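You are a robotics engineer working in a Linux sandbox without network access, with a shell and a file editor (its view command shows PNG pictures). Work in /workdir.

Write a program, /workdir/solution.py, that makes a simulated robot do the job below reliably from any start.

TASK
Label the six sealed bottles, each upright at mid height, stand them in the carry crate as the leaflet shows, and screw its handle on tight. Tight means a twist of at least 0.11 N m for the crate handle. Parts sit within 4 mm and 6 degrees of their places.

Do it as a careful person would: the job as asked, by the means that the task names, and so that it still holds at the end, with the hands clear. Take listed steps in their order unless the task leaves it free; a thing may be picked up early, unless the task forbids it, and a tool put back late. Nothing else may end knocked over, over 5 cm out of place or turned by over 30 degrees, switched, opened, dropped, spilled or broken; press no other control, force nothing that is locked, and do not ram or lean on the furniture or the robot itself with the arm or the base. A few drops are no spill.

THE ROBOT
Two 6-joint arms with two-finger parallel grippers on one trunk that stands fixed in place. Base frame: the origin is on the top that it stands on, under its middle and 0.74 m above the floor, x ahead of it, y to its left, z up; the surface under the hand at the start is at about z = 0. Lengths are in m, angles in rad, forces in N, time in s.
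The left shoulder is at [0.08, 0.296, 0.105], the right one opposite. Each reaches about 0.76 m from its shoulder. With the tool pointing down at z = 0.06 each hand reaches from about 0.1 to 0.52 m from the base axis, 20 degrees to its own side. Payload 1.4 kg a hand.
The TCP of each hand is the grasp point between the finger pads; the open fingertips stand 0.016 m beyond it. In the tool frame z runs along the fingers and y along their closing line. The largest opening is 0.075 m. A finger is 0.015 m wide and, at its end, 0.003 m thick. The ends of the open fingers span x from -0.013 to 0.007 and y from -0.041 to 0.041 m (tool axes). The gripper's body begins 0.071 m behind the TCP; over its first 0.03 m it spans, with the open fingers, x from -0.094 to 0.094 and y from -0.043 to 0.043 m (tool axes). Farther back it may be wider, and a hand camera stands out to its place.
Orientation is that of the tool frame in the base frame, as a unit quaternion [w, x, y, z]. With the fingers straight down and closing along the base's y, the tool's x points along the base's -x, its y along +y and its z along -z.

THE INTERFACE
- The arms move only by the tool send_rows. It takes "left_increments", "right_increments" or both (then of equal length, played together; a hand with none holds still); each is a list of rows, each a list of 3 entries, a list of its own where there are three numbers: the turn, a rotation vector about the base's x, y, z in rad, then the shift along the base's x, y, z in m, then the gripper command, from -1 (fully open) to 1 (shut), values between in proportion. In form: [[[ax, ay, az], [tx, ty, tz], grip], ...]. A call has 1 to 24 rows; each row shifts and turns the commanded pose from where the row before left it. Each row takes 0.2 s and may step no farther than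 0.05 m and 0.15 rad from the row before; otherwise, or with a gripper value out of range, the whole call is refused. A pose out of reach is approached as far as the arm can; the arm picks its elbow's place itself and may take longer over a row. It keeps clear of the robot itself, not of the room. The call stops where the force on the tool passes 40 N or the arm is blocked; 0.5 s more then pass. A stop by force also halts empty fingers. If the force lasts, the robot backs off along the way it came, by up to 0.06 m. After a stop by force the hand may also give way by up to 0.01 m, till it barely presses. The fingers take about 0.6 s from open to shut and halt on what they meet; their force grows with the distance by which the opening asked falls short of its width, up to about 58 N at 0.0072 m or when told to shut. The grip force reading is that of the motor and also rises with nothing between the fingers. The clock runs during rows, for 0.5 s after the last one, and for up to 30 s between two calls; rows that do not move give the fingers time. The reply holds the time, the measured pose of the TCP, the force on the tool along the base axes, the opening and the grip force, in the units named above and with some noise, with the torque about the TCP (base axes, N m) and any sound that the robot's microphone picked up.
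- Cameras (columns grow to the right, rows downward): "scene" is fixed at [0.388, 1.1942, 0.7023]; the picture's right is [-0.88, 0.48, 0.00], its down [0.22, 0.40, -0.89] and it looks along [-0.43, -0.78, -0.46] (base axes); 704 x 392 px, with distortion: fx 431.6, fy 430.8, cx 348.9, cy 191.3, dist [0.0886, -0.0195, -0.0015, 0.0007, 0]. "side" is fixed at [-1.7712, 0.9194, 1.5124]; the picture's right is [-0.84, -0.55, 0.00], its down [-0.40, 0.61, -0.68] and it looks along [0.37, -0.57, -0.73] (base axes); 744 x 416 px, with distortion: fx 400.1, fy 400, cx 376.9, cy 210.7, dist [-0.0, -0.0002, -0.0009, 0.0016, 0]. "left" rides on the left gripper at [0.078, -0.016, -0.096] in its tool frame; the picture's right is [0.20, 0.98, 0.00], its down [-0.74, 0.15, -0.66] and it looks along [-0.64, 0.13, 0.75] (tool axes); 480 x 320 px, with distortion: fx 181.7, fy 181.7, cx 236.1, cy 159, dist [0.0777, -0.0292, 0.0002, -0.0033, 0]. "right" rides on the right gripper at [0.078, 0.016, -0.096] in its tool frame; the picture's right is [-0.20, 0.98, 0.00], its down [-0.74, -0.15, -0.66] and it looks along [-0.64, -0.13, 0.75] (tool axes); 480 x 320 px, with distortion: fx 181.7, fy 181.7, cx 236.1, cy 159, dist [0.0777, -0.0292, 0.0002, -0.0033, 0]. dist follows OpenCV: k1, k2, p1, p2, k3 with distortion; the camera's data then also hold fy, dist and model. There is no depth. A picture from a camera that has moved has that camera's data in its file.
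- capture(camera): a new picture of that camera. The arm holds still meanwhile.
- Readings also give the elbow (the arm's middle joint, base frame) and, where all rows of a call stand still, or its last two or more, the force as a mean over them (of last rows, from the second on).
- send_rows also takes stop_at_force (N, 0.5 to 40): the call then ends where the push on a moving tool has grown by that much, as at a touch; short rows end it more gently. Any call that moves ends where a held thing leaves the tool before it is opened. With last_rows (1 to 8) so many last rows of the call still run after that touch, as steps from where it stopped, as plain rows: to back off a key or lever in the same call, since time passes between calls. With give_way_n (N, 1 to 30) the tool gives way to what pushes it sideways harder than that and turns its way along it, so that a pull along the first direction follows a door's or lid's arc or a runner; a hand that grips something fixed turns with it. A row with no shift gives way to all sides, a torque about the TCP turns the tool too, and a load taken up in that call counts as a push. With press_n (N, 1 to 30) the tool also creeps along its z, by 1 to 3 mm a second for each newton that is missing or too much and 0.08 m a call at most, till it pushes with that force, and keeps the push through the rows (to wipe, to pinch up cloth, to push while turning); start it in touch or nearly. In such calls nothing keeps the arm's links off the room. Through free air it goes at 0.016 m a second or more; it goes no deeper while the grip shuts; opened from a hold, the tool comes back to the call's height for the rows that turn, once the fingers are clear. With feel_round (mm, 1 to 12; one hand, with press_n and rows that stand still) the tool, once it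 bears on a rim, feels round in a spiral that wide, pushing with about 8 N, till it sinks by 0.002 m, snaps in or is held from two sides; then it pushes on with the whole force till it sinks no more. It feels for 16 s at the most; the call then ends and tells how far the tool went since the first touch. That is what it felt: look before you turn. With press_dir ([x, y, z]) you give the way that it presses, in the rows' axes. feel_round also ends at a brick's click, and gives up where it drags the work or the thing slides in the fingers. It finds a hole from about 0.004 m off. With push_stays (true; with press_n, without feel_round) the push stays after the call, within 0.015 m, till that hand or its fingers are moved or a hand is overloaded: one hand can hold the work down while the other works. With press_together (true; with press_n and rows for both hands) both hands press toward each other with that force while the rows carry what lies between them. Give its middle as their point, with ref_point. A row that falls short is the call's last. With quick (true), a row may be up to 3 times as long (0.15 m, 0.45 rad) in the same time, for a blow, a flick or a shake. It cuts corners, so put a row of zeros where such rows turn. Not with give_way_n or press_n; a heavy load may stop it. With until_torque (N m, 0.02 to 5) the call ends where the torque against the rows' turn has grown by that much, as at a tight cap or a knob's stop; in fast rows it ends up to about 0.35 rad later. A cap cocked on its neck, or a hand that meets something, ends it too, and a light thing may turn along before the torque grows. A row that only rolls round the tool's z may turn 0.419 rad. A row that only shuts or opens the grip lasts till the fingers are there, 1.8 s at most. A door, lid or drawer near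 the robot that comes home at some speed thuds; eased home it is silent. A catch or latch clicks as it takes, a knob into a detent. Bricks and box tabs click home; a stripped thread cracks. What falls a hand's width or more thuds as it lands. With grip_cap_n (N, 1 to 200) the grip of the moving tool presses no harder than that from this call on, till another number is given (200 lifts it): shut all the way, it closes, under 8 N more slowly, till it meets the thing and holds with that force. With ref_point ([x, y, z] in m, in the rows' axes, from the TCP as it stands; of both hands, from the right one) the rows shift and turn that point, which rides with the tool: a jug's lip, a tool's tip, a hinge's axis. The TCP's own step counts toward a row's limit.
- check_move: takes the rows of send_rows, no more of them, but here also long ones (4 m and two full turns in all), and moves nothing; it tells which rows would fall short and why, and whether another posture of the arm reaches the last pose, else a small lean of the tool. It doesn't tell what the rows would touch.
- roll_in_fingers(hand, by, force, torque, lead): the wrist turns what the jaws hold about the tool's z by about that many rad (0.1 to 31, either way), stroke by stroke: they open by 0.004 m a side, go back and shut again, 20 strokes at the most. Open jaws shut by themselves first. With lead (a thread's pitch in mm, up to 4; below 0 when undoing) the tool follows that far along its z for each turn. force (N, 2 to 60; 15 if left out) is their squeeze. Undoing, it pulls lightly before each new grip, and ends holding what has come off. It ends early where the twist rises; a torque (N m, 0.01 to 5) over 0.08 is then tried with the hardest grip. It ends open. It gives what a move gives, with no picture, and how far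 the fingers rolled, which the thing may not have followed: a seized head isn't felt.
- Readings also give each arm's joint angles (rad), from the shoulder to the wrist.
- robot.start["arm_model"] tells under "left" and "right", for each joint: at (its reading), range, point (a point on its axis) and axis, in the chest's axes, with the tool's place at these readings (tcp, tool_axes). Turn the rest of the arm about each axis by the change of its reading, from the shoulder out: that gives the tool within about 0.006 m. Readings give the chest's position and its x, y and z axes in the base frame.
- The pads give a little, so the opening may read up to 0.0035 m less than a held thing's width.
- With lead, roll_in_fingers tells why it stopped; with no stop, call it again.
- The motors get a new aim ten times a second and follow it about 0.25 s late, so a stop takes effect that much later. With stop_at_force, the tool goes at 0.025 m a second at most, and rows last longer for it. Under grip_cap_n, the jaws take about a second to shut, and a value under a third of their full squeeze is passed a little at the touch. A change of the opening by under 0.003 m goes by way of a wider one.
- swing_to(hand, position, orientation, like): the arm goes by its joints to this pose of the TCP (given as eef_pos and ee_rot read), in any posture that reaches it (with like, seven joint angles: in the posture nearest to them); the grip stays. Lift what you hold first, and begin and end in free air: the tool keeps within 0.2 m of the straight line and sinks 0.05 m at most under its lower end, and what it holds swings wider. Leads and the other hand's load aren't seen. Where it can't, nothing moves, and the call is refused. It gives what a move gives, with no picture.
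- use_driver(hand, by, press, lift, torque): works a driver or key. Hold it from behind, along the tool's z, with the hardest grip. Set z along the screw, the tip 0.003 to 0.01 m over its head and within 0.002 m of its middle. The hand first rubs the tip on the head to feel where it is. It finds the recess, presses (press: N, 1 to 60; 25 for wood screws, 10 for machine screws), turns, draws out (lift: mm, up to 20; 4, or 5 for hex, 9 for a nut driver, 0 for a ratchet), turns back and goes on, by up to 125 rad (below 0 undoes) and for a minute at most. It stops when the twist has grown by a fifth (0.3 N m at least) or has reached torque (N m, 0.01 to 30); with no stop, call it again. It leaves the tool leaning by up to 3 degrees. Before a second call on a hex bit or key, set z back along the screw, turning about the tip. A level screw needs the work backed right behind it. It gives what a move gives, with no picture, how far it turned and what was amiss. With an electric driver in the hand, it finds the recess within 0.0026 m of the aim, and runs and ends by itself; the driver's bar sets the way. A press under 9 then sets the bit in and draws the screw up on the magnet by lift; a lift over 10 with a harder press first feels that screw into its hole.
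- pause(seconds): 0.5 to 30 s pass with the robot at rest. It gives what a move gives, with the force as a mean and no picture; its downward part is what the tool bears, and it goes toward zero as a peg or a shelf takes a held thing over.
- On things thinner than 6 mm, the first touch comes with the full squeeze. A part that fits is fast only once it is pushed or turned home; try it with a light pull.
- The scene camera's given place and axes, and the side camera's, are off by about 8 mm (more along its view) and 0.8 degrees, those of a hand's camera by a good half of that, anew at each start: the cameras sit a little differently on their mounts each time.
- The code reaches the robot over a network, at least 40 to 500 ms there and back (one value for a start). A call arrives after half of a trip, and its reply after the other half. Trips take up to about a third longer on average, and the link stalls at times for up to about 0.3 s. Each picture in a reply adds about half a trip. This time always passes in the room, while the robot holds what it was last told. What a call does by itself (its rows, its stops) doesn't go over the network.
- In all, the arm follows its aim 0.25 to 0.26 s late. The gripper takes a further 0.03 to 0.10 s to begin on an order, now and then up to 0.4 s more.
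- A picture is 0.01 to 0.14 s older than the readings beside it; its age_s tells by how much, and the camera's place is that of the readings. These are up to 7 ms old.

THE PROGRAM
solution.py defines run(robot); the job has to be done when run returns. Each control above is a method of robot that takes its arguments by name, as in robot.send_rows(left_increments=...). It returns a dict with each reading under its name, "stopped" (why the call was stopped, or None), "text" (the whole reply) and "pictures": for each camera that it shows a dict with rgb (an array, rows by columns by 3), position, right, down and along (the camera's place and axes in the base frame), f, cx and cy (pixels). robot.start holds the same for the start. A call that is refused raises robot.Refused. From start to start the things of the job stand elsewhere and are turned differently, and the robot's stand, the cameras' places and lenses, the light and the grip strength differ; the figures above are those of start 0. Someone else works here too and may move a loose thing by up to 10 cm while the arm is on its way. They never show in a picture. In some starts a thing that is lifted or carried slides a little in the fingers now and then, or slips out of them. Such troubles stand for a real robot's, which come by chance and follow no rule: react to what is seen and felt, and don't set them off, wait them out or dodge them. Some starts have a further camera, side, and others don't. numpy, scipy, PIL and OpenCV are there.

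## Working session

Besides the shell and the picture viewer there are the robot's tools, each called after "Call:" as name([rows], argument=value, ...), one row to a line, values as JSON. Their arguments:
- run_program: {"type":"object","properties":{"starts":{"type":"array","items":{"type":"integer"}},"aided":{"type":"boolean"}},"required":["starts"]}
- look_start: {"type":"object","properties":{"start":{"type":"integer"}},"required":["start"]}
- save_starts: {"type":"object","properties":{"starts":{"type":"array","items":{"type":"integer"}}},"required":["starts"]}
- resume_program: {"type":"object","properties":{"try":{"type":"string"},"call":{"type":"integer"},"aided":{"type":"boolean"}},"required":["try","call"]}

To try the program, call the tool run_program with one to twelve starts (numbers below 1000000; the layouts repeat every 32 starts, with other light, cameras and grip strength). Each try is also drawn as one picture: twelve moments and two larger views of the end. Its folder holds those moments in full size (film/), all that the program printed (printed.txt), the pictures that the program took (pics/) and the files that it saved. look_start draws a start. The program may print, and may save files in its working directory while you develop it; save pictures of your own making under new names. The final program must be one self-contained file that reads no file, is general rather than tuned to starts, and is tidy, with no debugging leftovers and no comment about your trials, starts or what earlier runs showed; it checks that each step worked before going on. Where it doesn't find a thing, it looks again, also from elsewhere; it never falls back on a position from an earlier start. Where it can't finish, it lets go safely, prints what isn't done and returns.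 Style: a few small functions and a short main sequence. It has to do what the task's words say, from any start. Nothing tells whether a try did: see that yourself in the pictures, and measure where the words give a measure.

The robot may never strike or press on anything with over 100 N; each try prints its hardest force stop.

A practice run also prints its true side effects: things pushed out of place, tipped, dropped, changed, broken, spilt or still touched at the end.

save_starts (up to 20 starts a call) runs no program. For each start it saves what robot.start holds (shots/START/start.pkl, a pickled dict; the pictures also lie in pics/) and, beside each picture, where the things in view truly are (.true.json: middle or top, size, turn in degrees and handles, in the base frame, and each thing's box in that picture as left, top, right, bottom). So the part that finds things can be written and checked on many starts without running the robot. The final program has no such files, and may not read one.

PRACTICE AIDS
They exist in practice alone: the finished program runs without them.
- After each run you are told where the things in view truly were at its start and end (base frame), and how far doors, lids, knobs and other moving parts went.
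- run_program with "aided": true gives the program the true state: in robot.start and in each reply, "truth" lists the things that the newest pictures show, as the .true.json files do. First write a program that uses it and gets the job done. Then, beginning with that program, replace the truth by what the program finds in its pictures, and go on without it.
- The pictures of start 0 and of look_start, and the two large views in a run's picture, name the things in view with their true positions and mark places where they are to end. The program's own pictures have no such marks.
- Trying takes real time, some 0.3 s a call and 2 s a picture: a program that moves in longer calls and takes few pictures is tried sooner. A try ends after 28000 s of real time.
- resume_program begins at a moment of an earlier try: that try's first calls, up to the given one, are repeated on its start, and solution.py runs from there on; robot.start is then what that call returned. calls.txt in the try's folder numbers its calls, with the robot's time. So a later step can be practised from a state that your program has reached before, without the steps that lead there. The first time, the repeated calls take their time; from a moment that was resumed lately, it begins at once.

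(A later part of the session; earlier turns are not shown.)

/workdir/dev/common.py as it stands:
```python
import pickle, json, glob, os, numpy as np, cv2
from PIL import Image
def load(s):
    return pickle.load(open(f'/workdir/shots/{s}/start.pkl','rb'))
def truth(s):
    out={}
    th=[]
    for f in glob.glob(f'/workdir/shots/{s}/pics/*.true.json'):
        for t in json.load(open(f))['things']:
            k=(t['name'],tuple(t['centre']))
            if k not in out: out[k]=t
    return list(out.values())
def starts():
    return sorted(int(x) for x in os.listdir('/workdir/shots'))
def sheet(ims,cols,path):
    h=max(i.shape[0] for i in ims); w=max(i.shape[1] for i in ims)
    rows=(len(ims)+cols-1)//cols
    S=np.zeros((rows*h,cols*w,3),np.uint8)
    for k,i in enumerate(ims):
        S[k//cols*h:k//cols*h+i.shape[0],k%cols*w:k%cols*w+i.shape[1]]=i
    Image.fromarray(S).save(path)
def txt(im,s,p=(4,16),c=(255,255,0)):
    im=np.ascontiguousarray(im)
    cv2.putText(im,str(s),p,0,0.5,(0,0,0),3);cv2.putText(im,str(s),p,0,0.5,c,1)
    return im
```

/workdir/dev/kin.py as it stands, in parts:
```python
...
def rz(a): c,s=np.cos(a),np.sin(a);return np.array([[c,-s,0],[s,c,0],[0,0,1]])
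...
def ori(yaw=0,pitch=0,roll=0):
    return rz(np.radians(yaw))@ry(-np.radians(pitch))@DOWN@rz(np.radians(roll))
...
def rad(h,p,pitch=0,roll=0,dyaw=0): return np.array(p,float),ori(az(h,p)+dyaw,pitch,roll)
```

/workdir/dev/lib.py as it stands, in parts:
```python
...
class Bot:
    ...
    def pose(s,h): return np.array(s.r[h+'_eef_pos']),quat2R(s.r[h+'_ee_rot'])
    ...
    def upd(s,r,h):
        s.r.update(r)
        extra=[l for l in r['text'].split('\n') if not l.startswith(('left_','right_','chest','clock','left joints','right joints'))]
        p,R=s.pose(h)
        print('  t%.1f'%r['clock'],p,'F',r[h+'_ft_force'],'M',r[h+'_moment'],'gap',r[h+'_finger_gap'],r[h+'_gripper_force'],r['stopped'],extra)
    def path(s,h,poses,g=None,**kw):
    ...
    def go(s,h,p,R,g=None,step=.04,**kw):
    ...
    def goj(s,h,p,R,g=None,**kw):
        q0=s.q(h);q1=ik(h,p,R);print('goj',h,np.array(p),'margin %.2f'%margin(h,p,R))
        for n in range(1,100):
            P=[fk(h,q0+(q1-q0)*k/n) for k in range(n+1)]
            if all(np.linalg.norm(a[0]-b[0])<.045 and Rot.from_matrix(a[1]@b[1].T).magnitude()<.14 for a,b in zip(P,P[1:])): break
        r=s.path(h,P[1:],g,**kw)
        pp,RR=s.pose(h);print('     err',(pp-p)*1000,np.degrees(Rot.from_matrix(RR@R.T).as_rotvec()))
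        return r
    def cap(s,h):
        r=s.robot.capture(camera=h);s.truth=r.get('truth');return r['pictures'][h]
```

View /workdir/tmp/v.png

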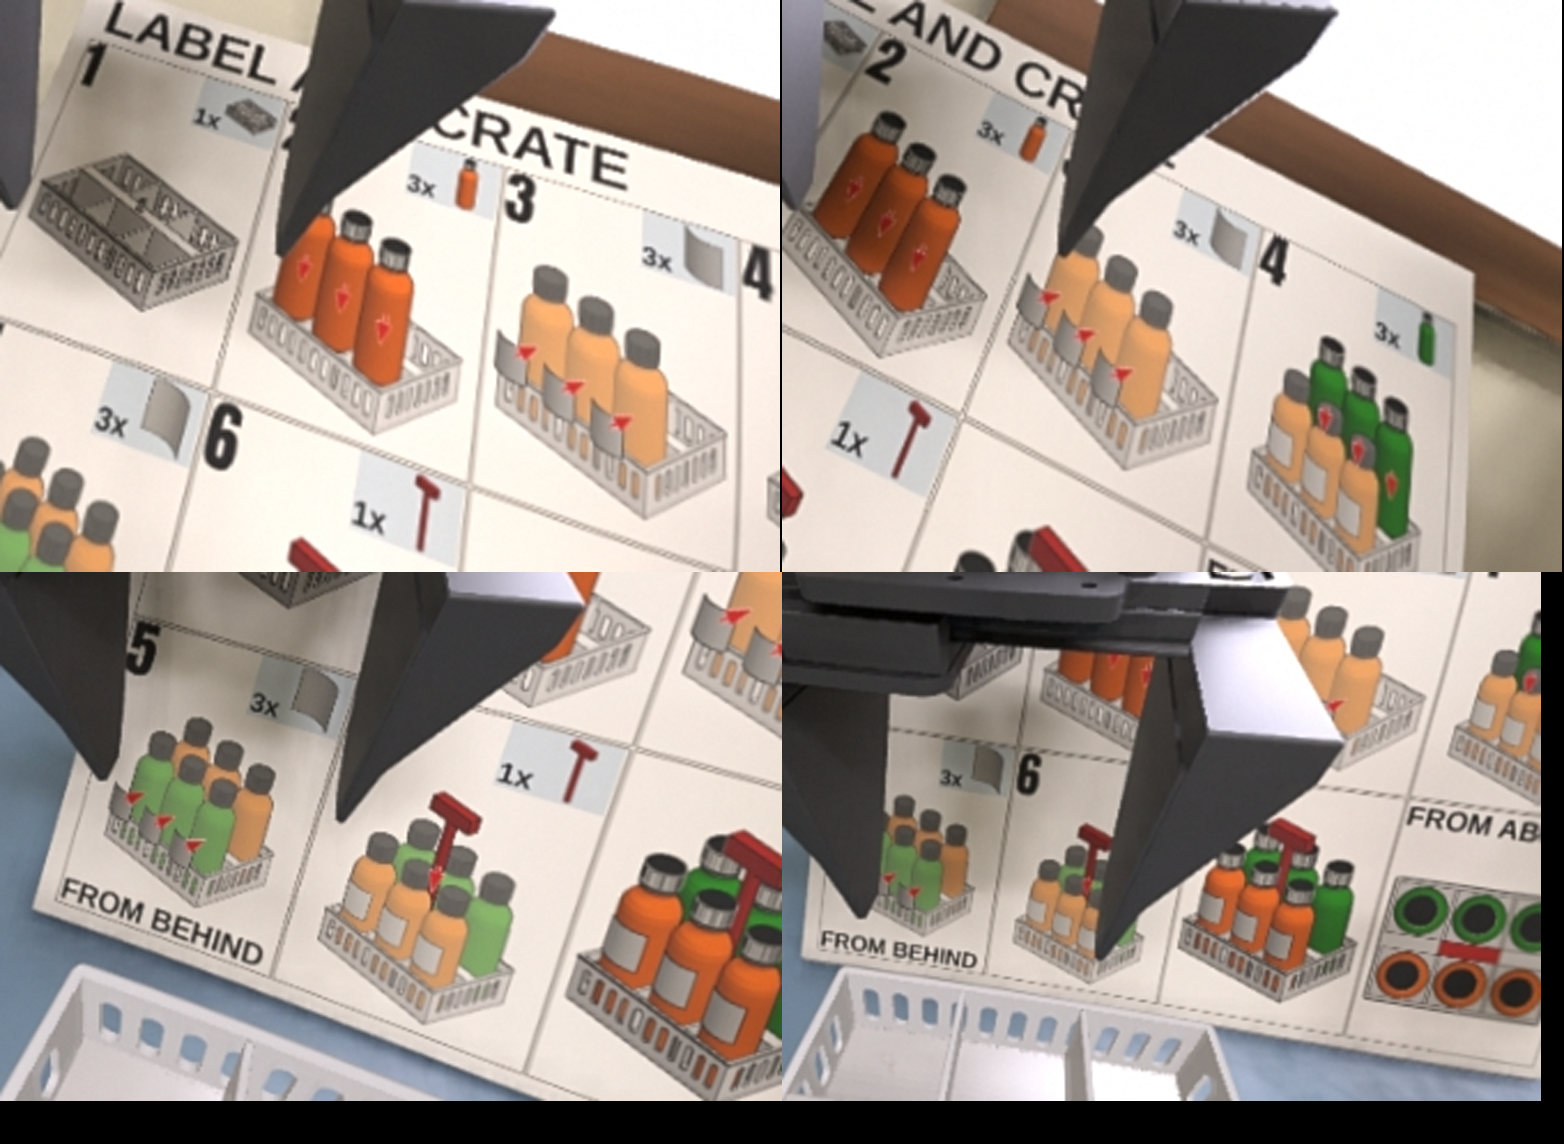

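View /workdir/tmp/v2.png

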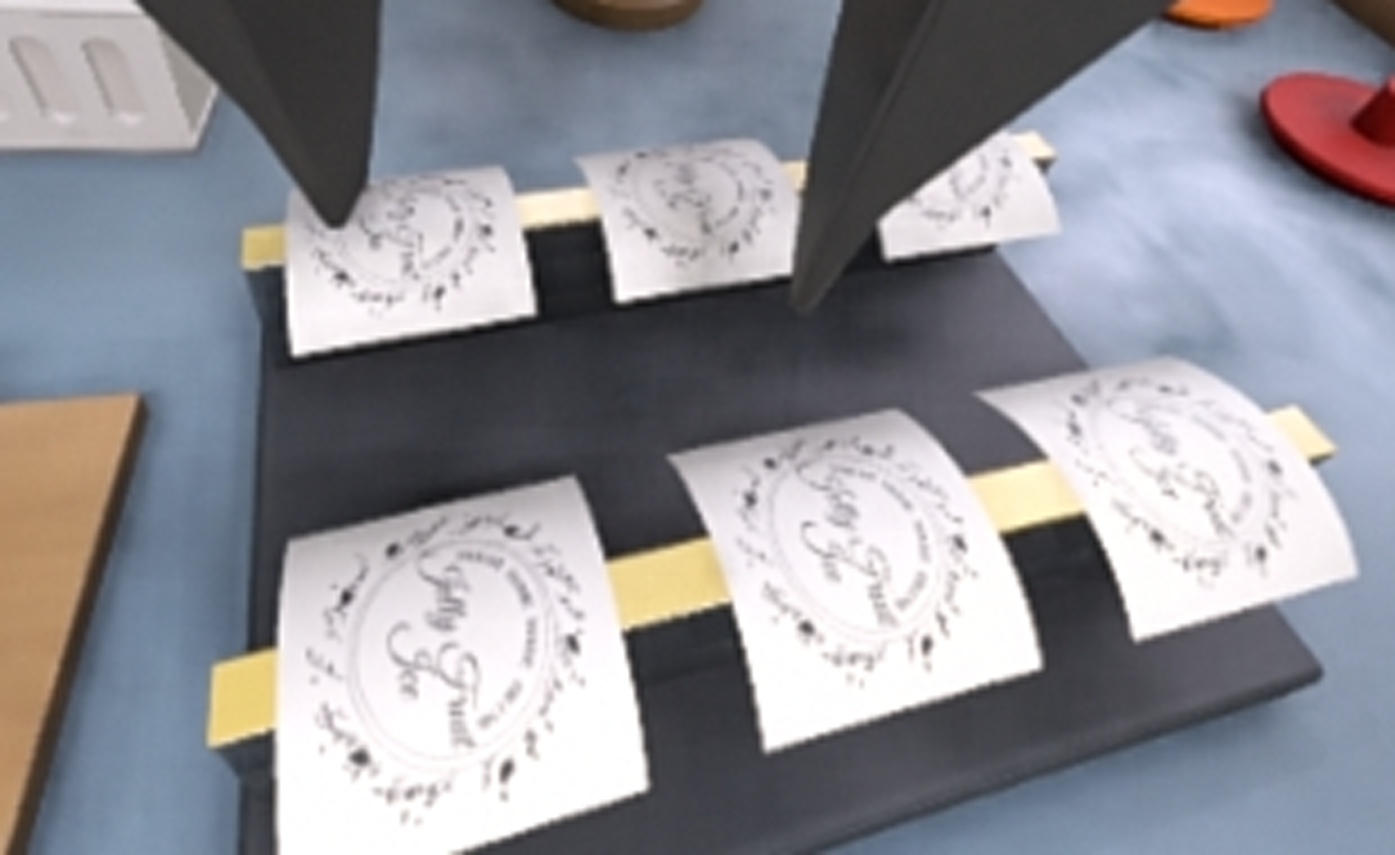

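```bash
cd /workdir/dev; cat > vis.py <<'E'
from common import *
from kin import *
from scipy.ndimage import map_coordinates
def rv(v): return Rot.from_rotvec(v).as_matrix()
class Cam:
    def __init__(s,d,rgb=None):
        s.d=d;s.p=np.array(d['position'],float)
        U,_,V=np.linalg.svd(np.array([d['right'],d['down'],d['along']],float).T);s.R=U@V
        s.K=np.array([[d['f'],0,d['cx']],[0,d.get('fy',d['f']),d['cy']],[0,0,1]]);s.dist=np.array(d.get('dist',[0]*5),float)
        s.rgb=d['rgb'] if rgb is None else rgb
    def moved(s,x):
        c=Cam.__new__(Cam);c.__dict__=dict(s.__dict__);c.p=s.p+x[:3];c.R=rv(x[3:6])@s.R;return c
    def proj(s,P):
        Q=(np.asarray(P,float)-s.p)@s.R;z=np.maximum(Q[...,2],1e-3);x=Q[...,0]/z;y=Q[...,1]/z
        k1,k2,p1,p2,k3=s.dist;r2=x*x+y*y;rr=np.minimum(r2,3.2);g=1+rr*(k1+rr*(k2+rr*k3))
        return np.stack([s.K[0,0]*(x*g+2*p1*x*y+p2*(rr+2*np.minimum(x*x,3.2)))+s.K[0,2],s.K[1,1]*(y*g+p1*(rr+2*np.minimum(y*y,3.2))+2*p2*x*y)+s.K[1,2]],-1)
    def ray(s,uv):
        uv=np.asarray(uv,float);n=cv2.undistortPointsIter(uv.reshape(-1,1,2),s.K,s.dist,None,None,(3,30,1e-6)).reshape(uv.shape)
        d=np.concatenate([n,np.ones(n.shape[:-1]+(1,))],-1)@s.R.T
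        return d/np.linalg.norm(d,axis=-1,keepdims=True)
    def onz(s,uv,z):
        d=s.ray(uv);return s.p+d*((z-s.p[2])/d[...,2:3])
def rundir(run): return glob.glob(f'/workdir/runs/{run}_*')[0]
def pic(run,name):
    f=f'{rundir(run)}/pics/{name}'
    return Cam(json.load(open(f+'.json')),np.array(Image.open(f+'.png').convert('RGB')))
def seg(a,b,step=.004):
    a=np.array(a,float);b=np.array(b,float);n=max(2,int(np.linalg.norm(b-a)/step));t=(np.arange(n)+.5)/n
    return np.hstack([a+t[:,None]*(b-a),np.tile((b-a)/np.linalg.norm(b-a),(n,1))])
def poly(P,step=.004): return np.vstack([seg(P[i],P[(i+1)%len(P)],step) for i in range(len(P))])
def rect(a,b,z,c=(0,0)): return poly([[c[0]-a,c[1]-b,z],[c[0]+a,c[1]-b,z],[c[0]+a,c[1]+b,z],[c[0]-a,c[1]+b,z]])
def place(E,x,y,yaw,z=0): R=rz(yaw);return np.hstack([E[:,:3]@R.T+[x,y,z],E[:,3:]@R.T])
def label_edges():
    a=np.linspace(-.78,.78,9);c=.0185;zc=.021
    arc=np.c_[.0252*np.sin(a),0*a,zc+.0252*np.cos(a),np.cos(a),0*a,-np.sin(a)]
    return np.vstack([arc+[0,-.02,0,0,0,0],seg([c,-.02,.038],[c,.02,.038]),arc*[1,1,1,-1,-1,-1]+[0,.02,0,0,0,0],seg([-c,.02,.038],[-c,-.02,.038])])
def rack_edges():
    return np.vstack([place(label_edges(),x,y,0) for x in(-.033,.033) for y in(-.055,0,.055)])
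def find(cam,F,E,rng,signed=True,mask=None,thr=4):
    u=cam.proj(E[:,:3]);t=cam.proj(E[:,:3]+1e-4*E[:,3:])-u;t/=np.linalg.norm(t,axis=1,keepdims=True)+1e-12
    n=np.c_[-t[:,1],t[:,0]];s=np.arange(-rng-1,rng+1.01,.5)
    q=u[:,None]+s[None,:,None]*n[:,None]
    v=sum(map_coordinates(F,[q[...,1]+k*t[:,1:2],q[...,0]+k*t[:,0:1]],order=1,mode='nearest') for k in(-1,0,1))/3
    g=v[:,:-2]-v[:,2:];g=g if signed else abs(g);s=s[1:-1]
    k=np.clip(np.argmax(g*(1-.3*(s/rng)**2),1),1,len(s)-2);i=np.arange(len(k))
    a,b,c=g[i,k-1],g[i,k],g[i,k+1];o=s[k]+.5*np.clip((a-c)/(2*(a-2*b+c)-1e-9),-1,1)
    e=u+o[:,None]*n;H,W=F.shape
    ok=(b>thr)&(b>=a)&(b>=c)&(u[:,0]>2)&(u[:,0]<W-3)&(u[:,1]>2)&(u[:,1]<H-3)&((E[:,:3]-cam.p)@cam.R[:,2]>.01)
    if mask is not None: ok&=~mask[np.clip(e[:,1].round().astype(int),0,H-1),np.clip(e[:,0].round().astype(int),0,W-1)]
    return e,n,ok
def draw(cam,Es,sc=3,crop=None,rot=True,pts=None):
    im=cv2.resize(cam.rgb,None,fx=sc,fy=sc,interpolation=cv2.INTER_CUBIC)
    for E in Es:
        for u in cam.proj(E[:,:3])[(E[:,:3]-cam.p)@cam.R[:,2]>.01]:
            if abs(u).max()<2000: cv2.circle(im,tuple((((u+.5)*sc-.5)*8).round().astype(int).tolist()),8,(255,0,255),-1,16,3)
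    if pts is not None:
        for u in pts: cv2.circle(im,tuple((((u+.5)*sc-.5)*8).round().astype(int).tolist()),8,(0,255,0),-1,16,3)
    if rot: im=im[::-1,::-1]
    if crop: im=im[int(crop[1]*sc):int(crop[3]*sc),int(crop[0]*sc):int(crop[2]*sc)]
    return np.ascontiguousarray(im)
def gray(c): return cv2.GaussianBlur(c.rgb.astype(np.float32).mean(2),(0,0),.6)
E
python3 - <<'E'
from vis import *
W=[place(rack_edges(),.219,-.139,np.radians(-173)),place(rect(.085,.064,.062),.377,.058,np.radians(-92))]
sheet([draw(pic('006',n+'_left'),W,1.5) for n in ['017','024','026','029']],2,'../tmp/v.png')
E
```

```text
(no output)
```

View /workdir/tmp/v.png

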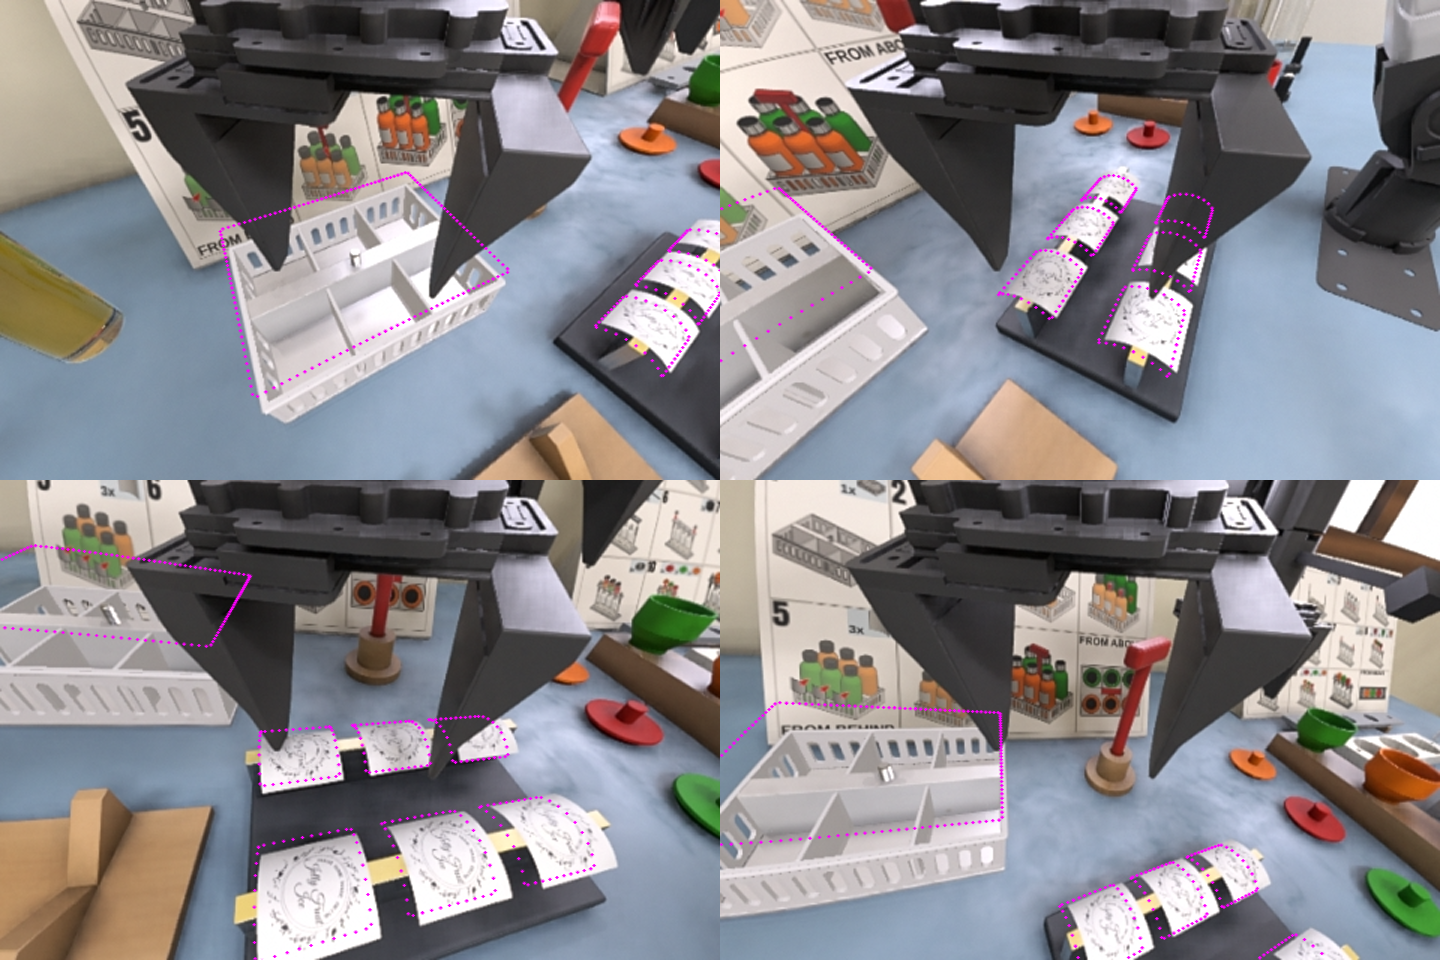

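```bash
cd /workdir/dev; cat >> vis.py <<'E'
def align(x0,setup,sig,ranges=(10,7,5,3,2,2),soft=1.):
    """setup(x)->list of (cam,F,E,signed,mask)"""
    x=np.array(x0,float);sig=np.array(sig,float)
    for rng in ranges:
        S=setup(x);M=[find(c,F,E,rng,sg,m) for c,F,E,sg,m in S]
        def res(x): return np.concatenate([((c.proj(E[:,:3])-e)*n).sum(1)[ok] for (c,F,E,sg,m),(e,n,ok) in zip(setup(x),M)])
        r=res(x);J=np.array([(res(x+np.eye(len(x))[i]*1e-5)-r)/1e-5 for i in range(len(x))]).T
        d=np.zeros(len(x))
        for it in range(6):
            rr=r+J@d;w=1/(1+(rr/max(soft*.4,rng*.2*soft))**2)
            Hh=(J.T*w)@J+np.diag(1/sig**2);d=-np.linalg.solve(Hh,(J.T*w)@r+(x-x0)/sig**2)
        x=x+d
    rr=r+J@d
    return x,dict(n=len(rr),inl=int((abs(rr)<.7).sum()),med=np.median(abs(rr)),sd=np.sqrt(np.diag(np.linalg.inv(Hh)))*.5,M=M)
E
python3 - <<'E'
from vis import *
E=place(rack_edges(),.219,-.139,np.radians(-173))
ims=[]
for n in ['017','024','026','029']:
    c=pic('006',n+'_left');F=cv2.GaussianBlur(c.rgb[...,2].astype(np.float32),(0,0),.6)
    x,i=align(np.zeros(6),lambda x:[(c.moved(x),F,E,True,None)],[.008]*3+[.04]*3,(12,10,7,5,3,2,2))
    print(n,x[:3]*1000,np.degrees(x[3:]),i['n'],i['inl'],i['med'],i['sd'])
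    ims.append(draw(c.moved(x),[E,place(rect(.085,.064,0),.377,.058,np.radians(-92))],1.5))
sheet(ims,2,'../tmp/v.png')
E
```

```text
017 [ 1.3617 -6.5009 -1.3621] [ 1.7856  0.2128 -0.2897] 76 76 0.07976637136355098 [0.0018 0.0006 0.0016 0.0048 0.0102 0.0016]
024 [-1.5918 -3.3546 -0.6321] [ 2.3245 -1.8525 -0.268 ] 149 143 0.11416790682280877 [0.0006 0.0004 0.0005 0.0031 0.0037 0.0016]
026 [ 0.9531 -3.652  -3.4587] [ 2.7604 -1.4684 -0.6   ] 179 173 0.12822342433615846 [0.0003 0.0002 0.0002 0.0017 0.0024 0.0008]
029 [-1.1288 -3.6792 -2.4131] [ 2.4349 -1.129  -0.4073] 109 109 0.0878653612641151 [0.0011 0.0007 0.0011 0.0045 0.0056 0.0018]
```

View /workdir/tmp/v.png

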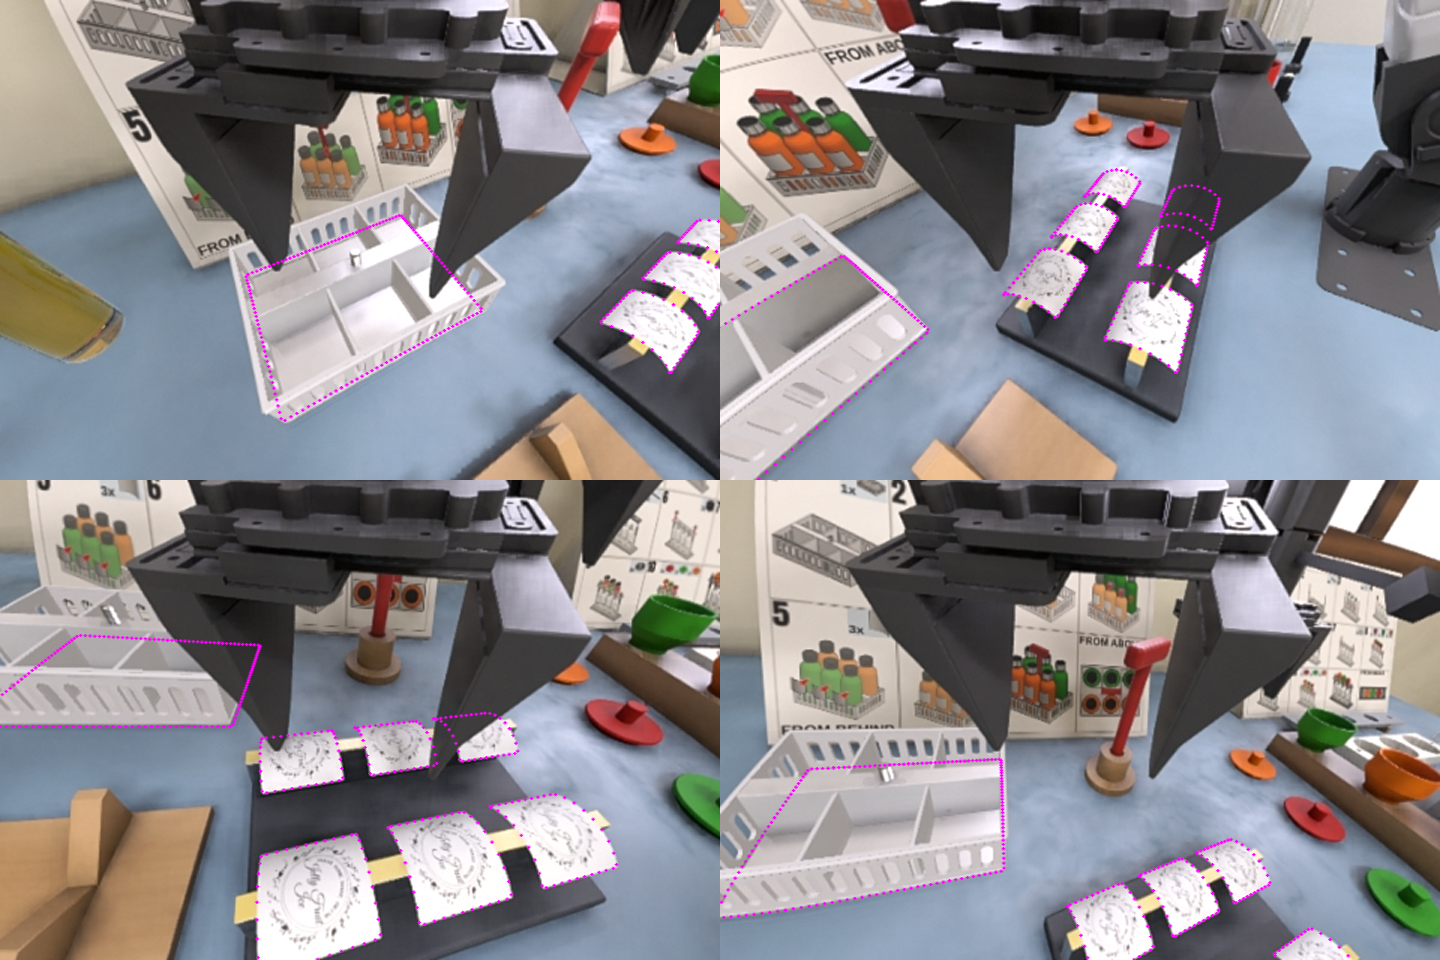

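```bash
cd /workdir/dev; python3 - <<'E'
from vis import *
sheet([draw(pic('006','022_left'),[],4,(150,160,340,320)),draw(pic('006','019_left'),[],4,(170,160,360,320)),draw(pic('006','015_left'),[],3,(120,170,370,320)),draw(pic('006','017_left'),[],3.7,(140,110,345,290))],2,'../tmp/v.png')
E
```

```text
(no output)
```

View /workdir/tmp/v.png

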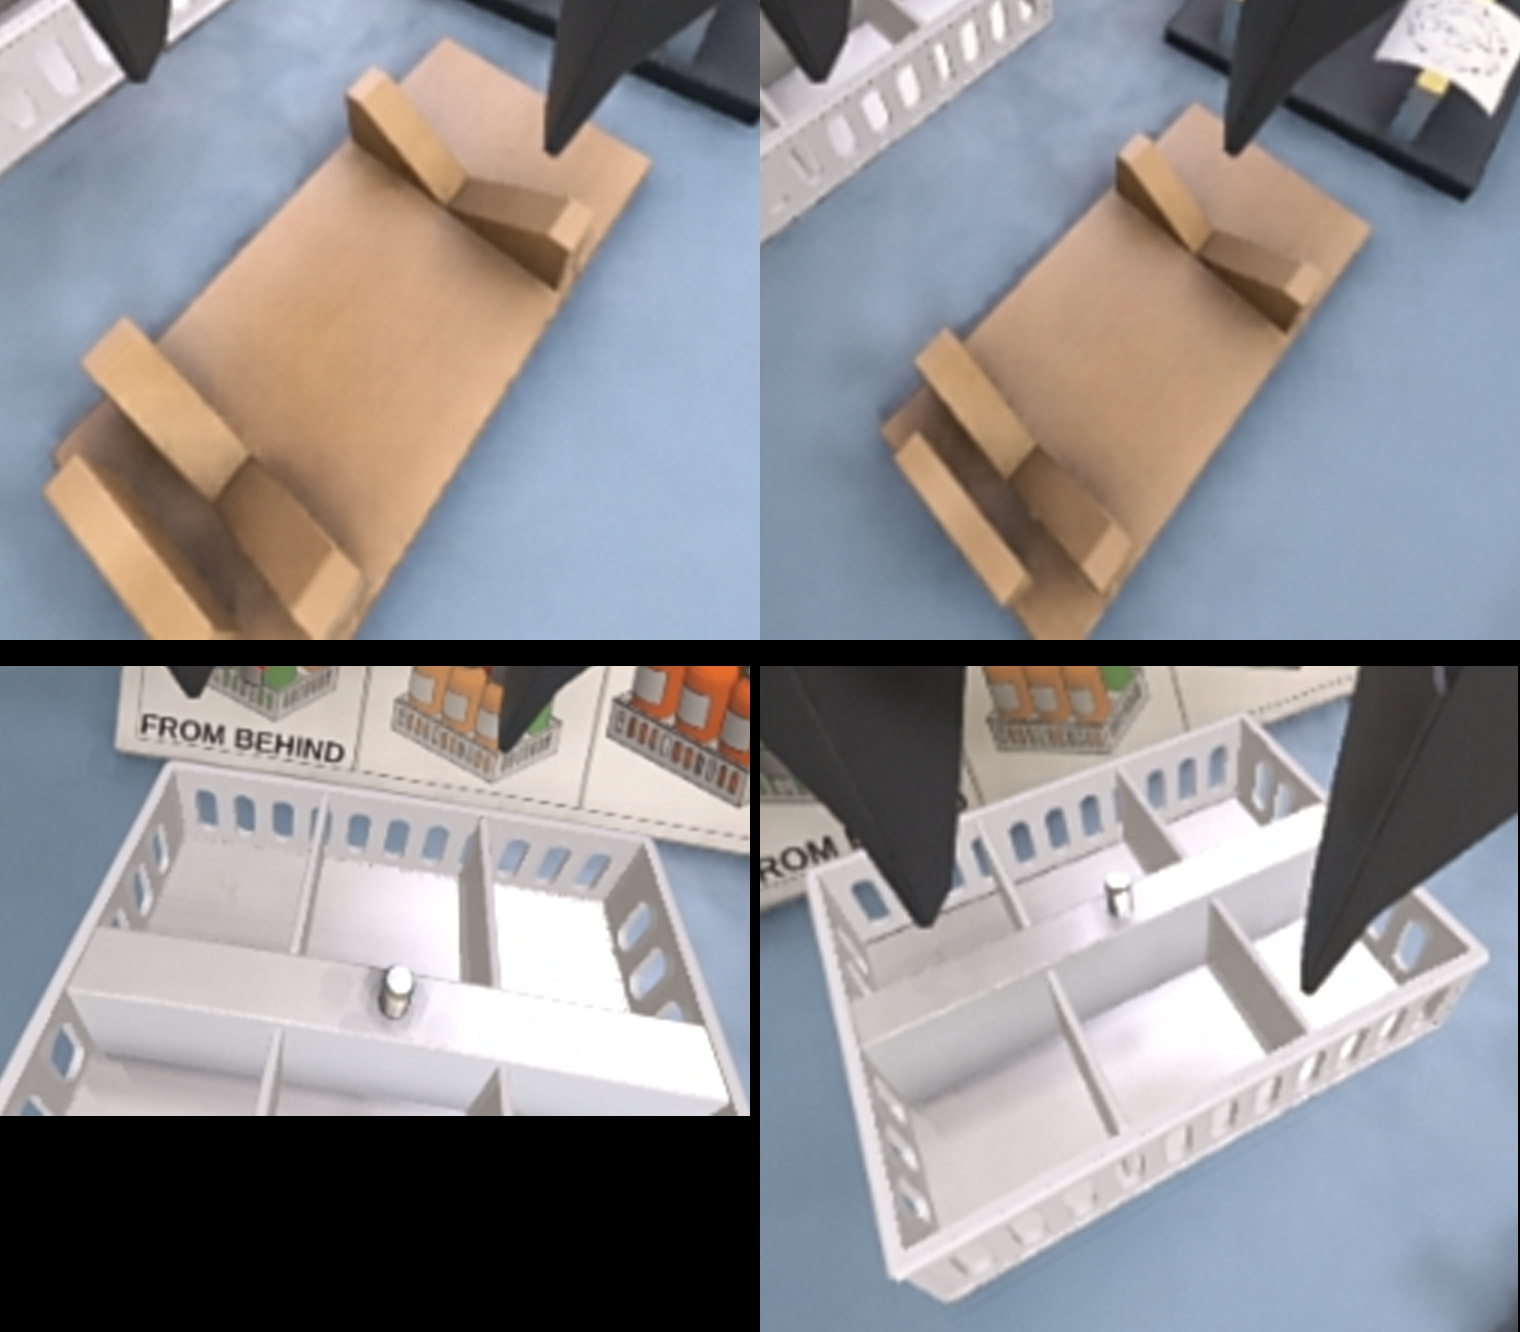

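```bash
cd /workdir; cat > solution.py <<'E'
import sys; sys.path.insert(0,'/workdir/dev')
from lib import *
from vis import *
L='left'
RACK=place(rack_edges(),.219,-.139,np.radians(-173))
def err(b,h):
    c=Cam(b.cap(h));F=cv2.GaussianBlur(c.rgb[...,2].astype(np.float32),(0,0),.6)
    x,i=align(np.zeros(6),lambda x:[(c.moved(x),F,RACK,True,None)],[.008]*3+[.04]*3,(12,10,7,5,3,2,2))
    p,R=b.pose(h);dR=rv(x[3:]);pt=c.p+x[:3]+dR@(p-c.p)
    print('   fit',x[:3]*1000,np.degrees(x[3:]),i['inl'],'true tcp',pt,'d',(pt-p)*1000)
    return pt-p,dR
def run(robot):
    b=Bot(robot)
    def raw(d,g=-1,n=1,**kw):
        r=robot.send_rows(left_increments=[[[0,0,0],list(d),g]]*n,**kw);print('raw',d,g,kw);b.upd(r,L)
    b.go(L,[.37,.2,.14],ori(0,0))
    b.goj(L,*rad(L,[.33,.07,.12]))
    for k in range(2): raw([0,0,0])
    for k in range(5): raw([0,0,-.002])
    for k in range(6): raw([0,0,.002])
    for k in range(4): raw([.002,0,0])
    for k in range(4): raw([-.002,0,0])
    R=ori(-83)
    b.goj(L,[.18,-.088,.085],R)
    d,dR=err(b,L)
    for k in range(2): b.go(L,np.array([.18,-.088,.07])-d,dR.T@R,g=-.5)
    d,dR=err(b,L)
    for k in range(3): b.go(L,np.array([.18,-.088,.049])-d,dR.T@R)
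    d,dR=err(b,L)
    for k in range(2): b.go(L,np.array([.18,-.088,.049])-d,dR.T@R)
    d,dR=err(b,L)
    raw([0,0,0],1,grip_cap_n=3);b.cap(L)
    raw([0,0,0],1,3);b.cap(L)
    raw([0,0,.003],1,4);b.cap(L)
    raw([0,0,.005],1,5);b.cap(L)
    raw([0,0,0],1,3,grip_cap_n=10);b.cap(L)
    raw([0,0,0],1,3,grip_cap_n=30);b.cap(L)
E
```

```text
(no output)
```

Call:
run_program(starts=[0], aided=true)

```text
start 0: the program ran to its end; ended at 46 s after 47 calls; force stops 0; side effects: six label is still touched; picture: runs/007_start0/film.png
truly, at the start (base frame, m): carry crate middle [0.377, 0.058, 0.031], turned -92.0 degrees; sealed bottle middle [0.188, 0.19, 0.079], turned -57.0 degrees; sticky label middle [0.18, -0.088, 0.042], turned -173.0 degrees; sealed bottle middle [0.275, 0.202, 0.079], turned 50.0 degrees; sticky label middle [0.186, -0.143, 0.042], turned -173.0 degrees; sealed bottle middle [0.456, 0.264, 0.079], turned 102.0 degrees; sticky label middle [0.193, -0.198, 0.042], turned -173.0 degrees; sealed bottle middle [0.009, 0.148, 0.079], turned 95.0 degrees; sticky label middle [0.245, -0.081, 0.042], turned -173.0 degrees; sealed bottle middle [0.284, 0.363, 0.079], turned 7.0 degrees; sticky label middle [0.252, -0.135, 0.042], turned -173.0 degrees; sealed bottle middle [0.46, 0.366, 0.079], turned 98.0 degrees; crate handle middle [0.394, -0.15, 0.088], turned -59.0 degrees; funnel lid middle [0.386, -0.363, 0.013], turned -90.0 degrees; funnel lid middle [0.298, -0.363, 0.013], turned -90.0 degrees; filling funnel middle [0.386, -0.453, 0.041], turned -90.0 degrees
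truly, at the end (base frame, m): carry crate middle [0.377, 0.058, 0.031], turned -92.0 degrees; sealed bottle middle [0.188, 0.19, 0.079], turned -57.0 degrees; sticky label middle [0.183, -0.09, 0.08], turned -173.0 degrees; sealed bottle middle [0.275, 0.202, 0.079], turned 50.0 degrees; sticky label middle [0.186, -0.143, 0.042], turned -173.0 degrees; sealed bottle middle [0.456, 0.264, 0.079], turned 102.0 degrees; sticky label middle [0.193, -0.197, 0.042], turned -173.0 degrees; sealed bottle middle [0.009, 0.148, 0.079], turned 95.0 degrees; sticky label middle [0.246, -0.081, 0.042], turned -173.0 degrees; sealed bottle middle [0.284, 0.363, 0.079], turned 7.0 degrees; sticky label middle [0.252, -0.135, 0.042], turned -173.0 degrees; sealed bottle middle [0.46, 0.366, 0.079], turned 98.0 degrees; sticky label middle [0.258, -0.19, 0.042], turned -173.0 degrees; crate handle middle [0.394, -0.15, 0.088], turned -59.0 degrees; label rack middle [0.219, -0.139, 0.023], turned -83.0 degrees; funnel lid middle [0.386, -0.363, 0.013], turned -90.0 degrees
  0.0737] F [0.6, -1.2, 1.2] M [0.07, 0.02, 0.03] gap 0.0559 0.1 None []
     err [ 1.3573 -1.1816  0.8181] [ 0.2328 -0.786  -0.0705]
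go left [ 0.1796 -0.0884  0.0729] margin 0.20
  t27.4 [ 0.1803 -0.0881  0.0716] F [1.1, -5.4, 2.1] M [0.04, 0.05, 0.03] gap 0.0559 0.1 None []
     err [ 0.6573  0.3184 -1.2819] [ 0.4175  0.122  -0.0054]
   fit [-3.1003 -3.3717 -0.2889] [ 2.4228 -1.9845 -0.6936] 155 true tcp [ 0.1796 -0.0877  0.0688] d [-0.701   0.4208 -2.7587]
go left [ 0.1807 -0.0884  0.0518] margin 0.29
  t28.7 [ 0.1803 -0.0889  0.0485] F [0.4, -0.6, -0.9] M [0.08, 0.0, 0.02] gap 0.0559 0.0 None []
     err [-0.401  -0.4792 -3.2587] [ 0.3447 -0.0082 -0.4812]
go left [ 0.1807 -0.0884  0.0518] margin 0.29
  t29.6 [ 0.1803 -0.0889  0.0485] F [0.5, -2.4, 0.1] M [0.03, 0.0, 0.0] gap 0.0559 0.0 None []
     err [-0.401  -0.4792 -3.2587] [ 0.3477 -0.0018 -0.2334]
go left [ 0.1807 -0.0884  0.0518] margin 0.29
  t30.6 [ 0.1807 -0.0891  0.0512] F [0.7, -4.7, 0.2] M [0.01, -0.01, 0.05] gap 0.0559 0.0 None []
     err [-0.001  -0.6792 -0.5587] [-0.0588  0.0519 -0.152 ]
   fit [-2.5505 -2.916  -0.1829] [ 2.5317 -1.7853 -0.7409] 139 true tcp [ 0.1801 -0.0881  0.0483] d [-0.5743  1.0173 -2.9083]
go left [ 0.1806 -0.089   0.0519] margin 0.29
  t32.0 [ 0.1809 -0.0888  0.0515] F [1.6, -6.3, 0.2] M [0.05, 0.02, -0.02] gap 0.0559 0.0 None []
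     err [ 0.3257  0.2173 -0.4083] [-0.0274  0.1673 -0.1162]
go left [ 0.1806 -0.089   0.0519] margin 0.29
  t33.0 [ 0.1808 -0.0887  0.0517] F [1.3, -2.8, 0.3] M [0.03, -0.03, 0.0] gap 0.0559 0.0 None []
     err [ 0.2257  0.3173 -0.2083] [-0.0274  0.1673 -0.1162]
   fit [-2.8248 -3.1571 -0.3358] [ 2.5143 -1.8515 -0.7515] 144 true tcp [ 0.1801 -0.0879  0.0487] d [-0.7425  0.7542 -3.0056]
raw [0, 0, 0] 1 {'grip_cap_n': 3}
  t36.2 [ 0.175  -0.0893  0.0529] F [0.1, -2.3, -0.7] M [0.04, 0.01, -0.01] gap 0.0365 7.3 None []
raw [0, 0, 0] 1 {}
  t37.8 [ 0.175  -0.0892  0.0529] F [0.6, -4.1, -0.4] M [0.06, 0.03, -0.04] gap 0.0365 6.9 None []
raw [0, 0, 0.003] 1 {}
  t39.9 [ 0.177  -0.09    0.0624] F [1.0, -4.5, 0.1] M [-0.02, 0.05, -0.02] gap 0.0365 7.1 None []
raw [0, 0, 0.005] 1 {}
  t42.0 [ 0.1775 -0.0897  0.0909] F [-0.1, 1.1, -2.2] M [-0.07, 0.03, -0.01] gap 0.0365 7.4 None []
raw [0, 0, 0] 1 {'grip_cap_n': 10}
  t43.9 [ 0.1776 -0.0899  0.0911] F [-0.9, 1.8, -0.7] M [-0.07, 0.06, 0.0] gap 0.0365 7.3 None []
raw [0, 0, 0] 1 {'grip_cap_n': 30}
  t45.5 [ 0.178  -0.0896  0.0912] F [0.8, 1.4, -2.2] M [-0.07, 0.06, -0.01] gap 0.0364 25.9 None []
```

```bash
cd /workdir/dev; head -52 ../runs/007*/printed.txt | grep -v "^raw" | cut -c1-100; python3 - <<'E'
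from vis import *
fs=sorted(os.path.basename(f)[:-4] for f in glob.glob(rundir('007')+'/pics/*_left.png'))[4:]
print(fs)
sheet([txt(draw(pic('007',n),[],3,(160,130,320,250)),n) for n in fs],3,'../tmp/v.png')
E
```

```text
go left [0.37 0.2  0.14] margin 0.09
  t0.9 [0.3742 0.1989 0.1361] F [3.2, -0.4, 0.5] M [-0.05, -0.07, -0.08] gap 0.0751 0.0 None []
     err [ 4.2 -1.1 -3.9] [-0.3438  0.     -0.1146]
goj left [0.33 0.07 0.12] margin 0.11
  t2.9 [0.3228 0.0726 0.1268] F [-2.3, 1.2, -0.8] M [-0.01, 0.03, 0.0] gap 0.0751 0.0 None []
     err [-7.2  2.6  6.8] [-0.0679  0.1471  0.8025]
  t3.8 [0.3227 0.0726 0.1269] F [-2.5, 2.1, -0.5] M [0.01, 0.02, 0.04] gap 0.0751 0.0 None []
  t4.7 [0.3227 0.0726 0.1269] F [-1.9, 2.0, -1.7] M [-0.01, 0.03, 0.03] gap 0.0751 0.0 None []
  t5.7 [0.323  0.0721 0.1264] F [-1.6, 2.0, 0.2] M [0.0, 0.04, 0.0] gap 0.0751 0.1 None []
  t6.6 [0.3247 0.0707 0.1261] F [-0.1, -0.2, 1.2] M [-0.05, 0.04, 0.03] gap 0.0751 0.2 None []
  t7.5 [0.3247 0.0703 0.1237] F [0.3, 0.3, 0.5] M [0.0, 0.02, -0.02] gap 0.0751 0.1 None []
  t8.5 [0.3242 0.0706 0.1203] F [1.4, 0.0, 0.5] M [0.0, 0.04, 0.02] gap 0.0751 0.0 None []
  t9.4 [0.3248 0.0702 0.1189] F [0.0, 1.2, 0.2] M [0.02, 0.06, -0.03] gap 0.0751 0.1 None []
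  t10.3 [0.3248 0.0707 0.119 ] F [0.1, 0.0, 0.5] M [-0.01, 0.03, 0.06] gap 0.0751 0.0 None []
  t11.3 [0.3243 0.0708 0.1195] F [-3.2, 2.2, -0.9] M [-0.02, 0.05, 0.02] gap 0.0751 0.0 None []
  t12.2 [0.3245 0.0709 0.1199] F [-1.9, 0.6, -1.0] M [-0.02, -0.03, 0.01] gap 0.0751 0.0 None []
  t13.3 [0.3249 0.0704 0.122 ] F [-2.8, 1.7, -3.5] M [-0.05, -0.08, 0.04] gap 0.0751 0.1 None []
  t14.2 [0.3253 0.0704 0.1246] F [-3.2, 2.9, -1.3] M [-0.03, -0.04, -0.01] gap 0.0751 0.1 None []
  t15.2 [0.3253 0.07   0.1271] F [-3.0, 1.5, -1.1] M [-0.09, -0.02, 0.01] gap 0.0751 0.0 None []
  t16.2 [0.3267 0.0699 0.1276] F [-2.5, 1.5, -1.5] M [-0.04, 0.0, 0.04] gap 0.0751 0.0 None []
  t17.1 [0.3278 0.0695 0.1276] F [-3.5, 2.5, -2.7] M [-0.07, -0.04, 0.03] gap 0.0751 0.0 None []
  t18.0 [0.3291 0.0694 0.1271] F [-1.9, 2.3, -1.0] M [-0.04, 0.02, 0.05] gap 0.0751 0.0 None []
  t18.9 [0.3309 0.0685 0.128 ] F [-3.4, 2.7, -2.6] M [-0.08, -0.03, 0.0] gap 0.0751 0.0 None []
  t19.9 [0.331  0.0681 0.1282] F [-1.2, 1.3, 0.2] M [-0.02, -0.02, 0.04] gap 0.0751 0.1 None []
  t20.8 [0.3304 0.0682 0.1274] F [0.5, -1.0, 1.0] M [-0.03, 0.02, -0.02] gap 0.0751 0.1 None []
  t21.8 [0.3279 0.0691 0.1249] F [1.3, -1.3, 1.2] M [-0.03, 0.05, -0.01] gap 0.0751 0.1 None []
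  t22.7 [0.3255 0.0706 0.1226] F [-0.8, 0.3, -1.4] M [-0.06, 0.0, -0.03] gap 0.0751 0.0 None []
goj left [ 0.18  -0.088  0.085] margin 0.10
  t24.6 [ 0.1785 -0.0857  0.0888] F [0.1, 0.0, -0.5] M [0.05, 0.03, 0.03] gap 0.0751 0.1 None []
     err [-1.5  2.3  3.8] [-0.7127 -0.287   0.2941]
   fit [-2.363  -3.185  -0.8441] [ 2.2513 -1.9608 -0.4621] 169 true tcp [ 0.1789 -0.0853  0.0859] d 
['040_left', '043_left', '045_left', '047_left', '050_left', '052_left', '054_left']
```

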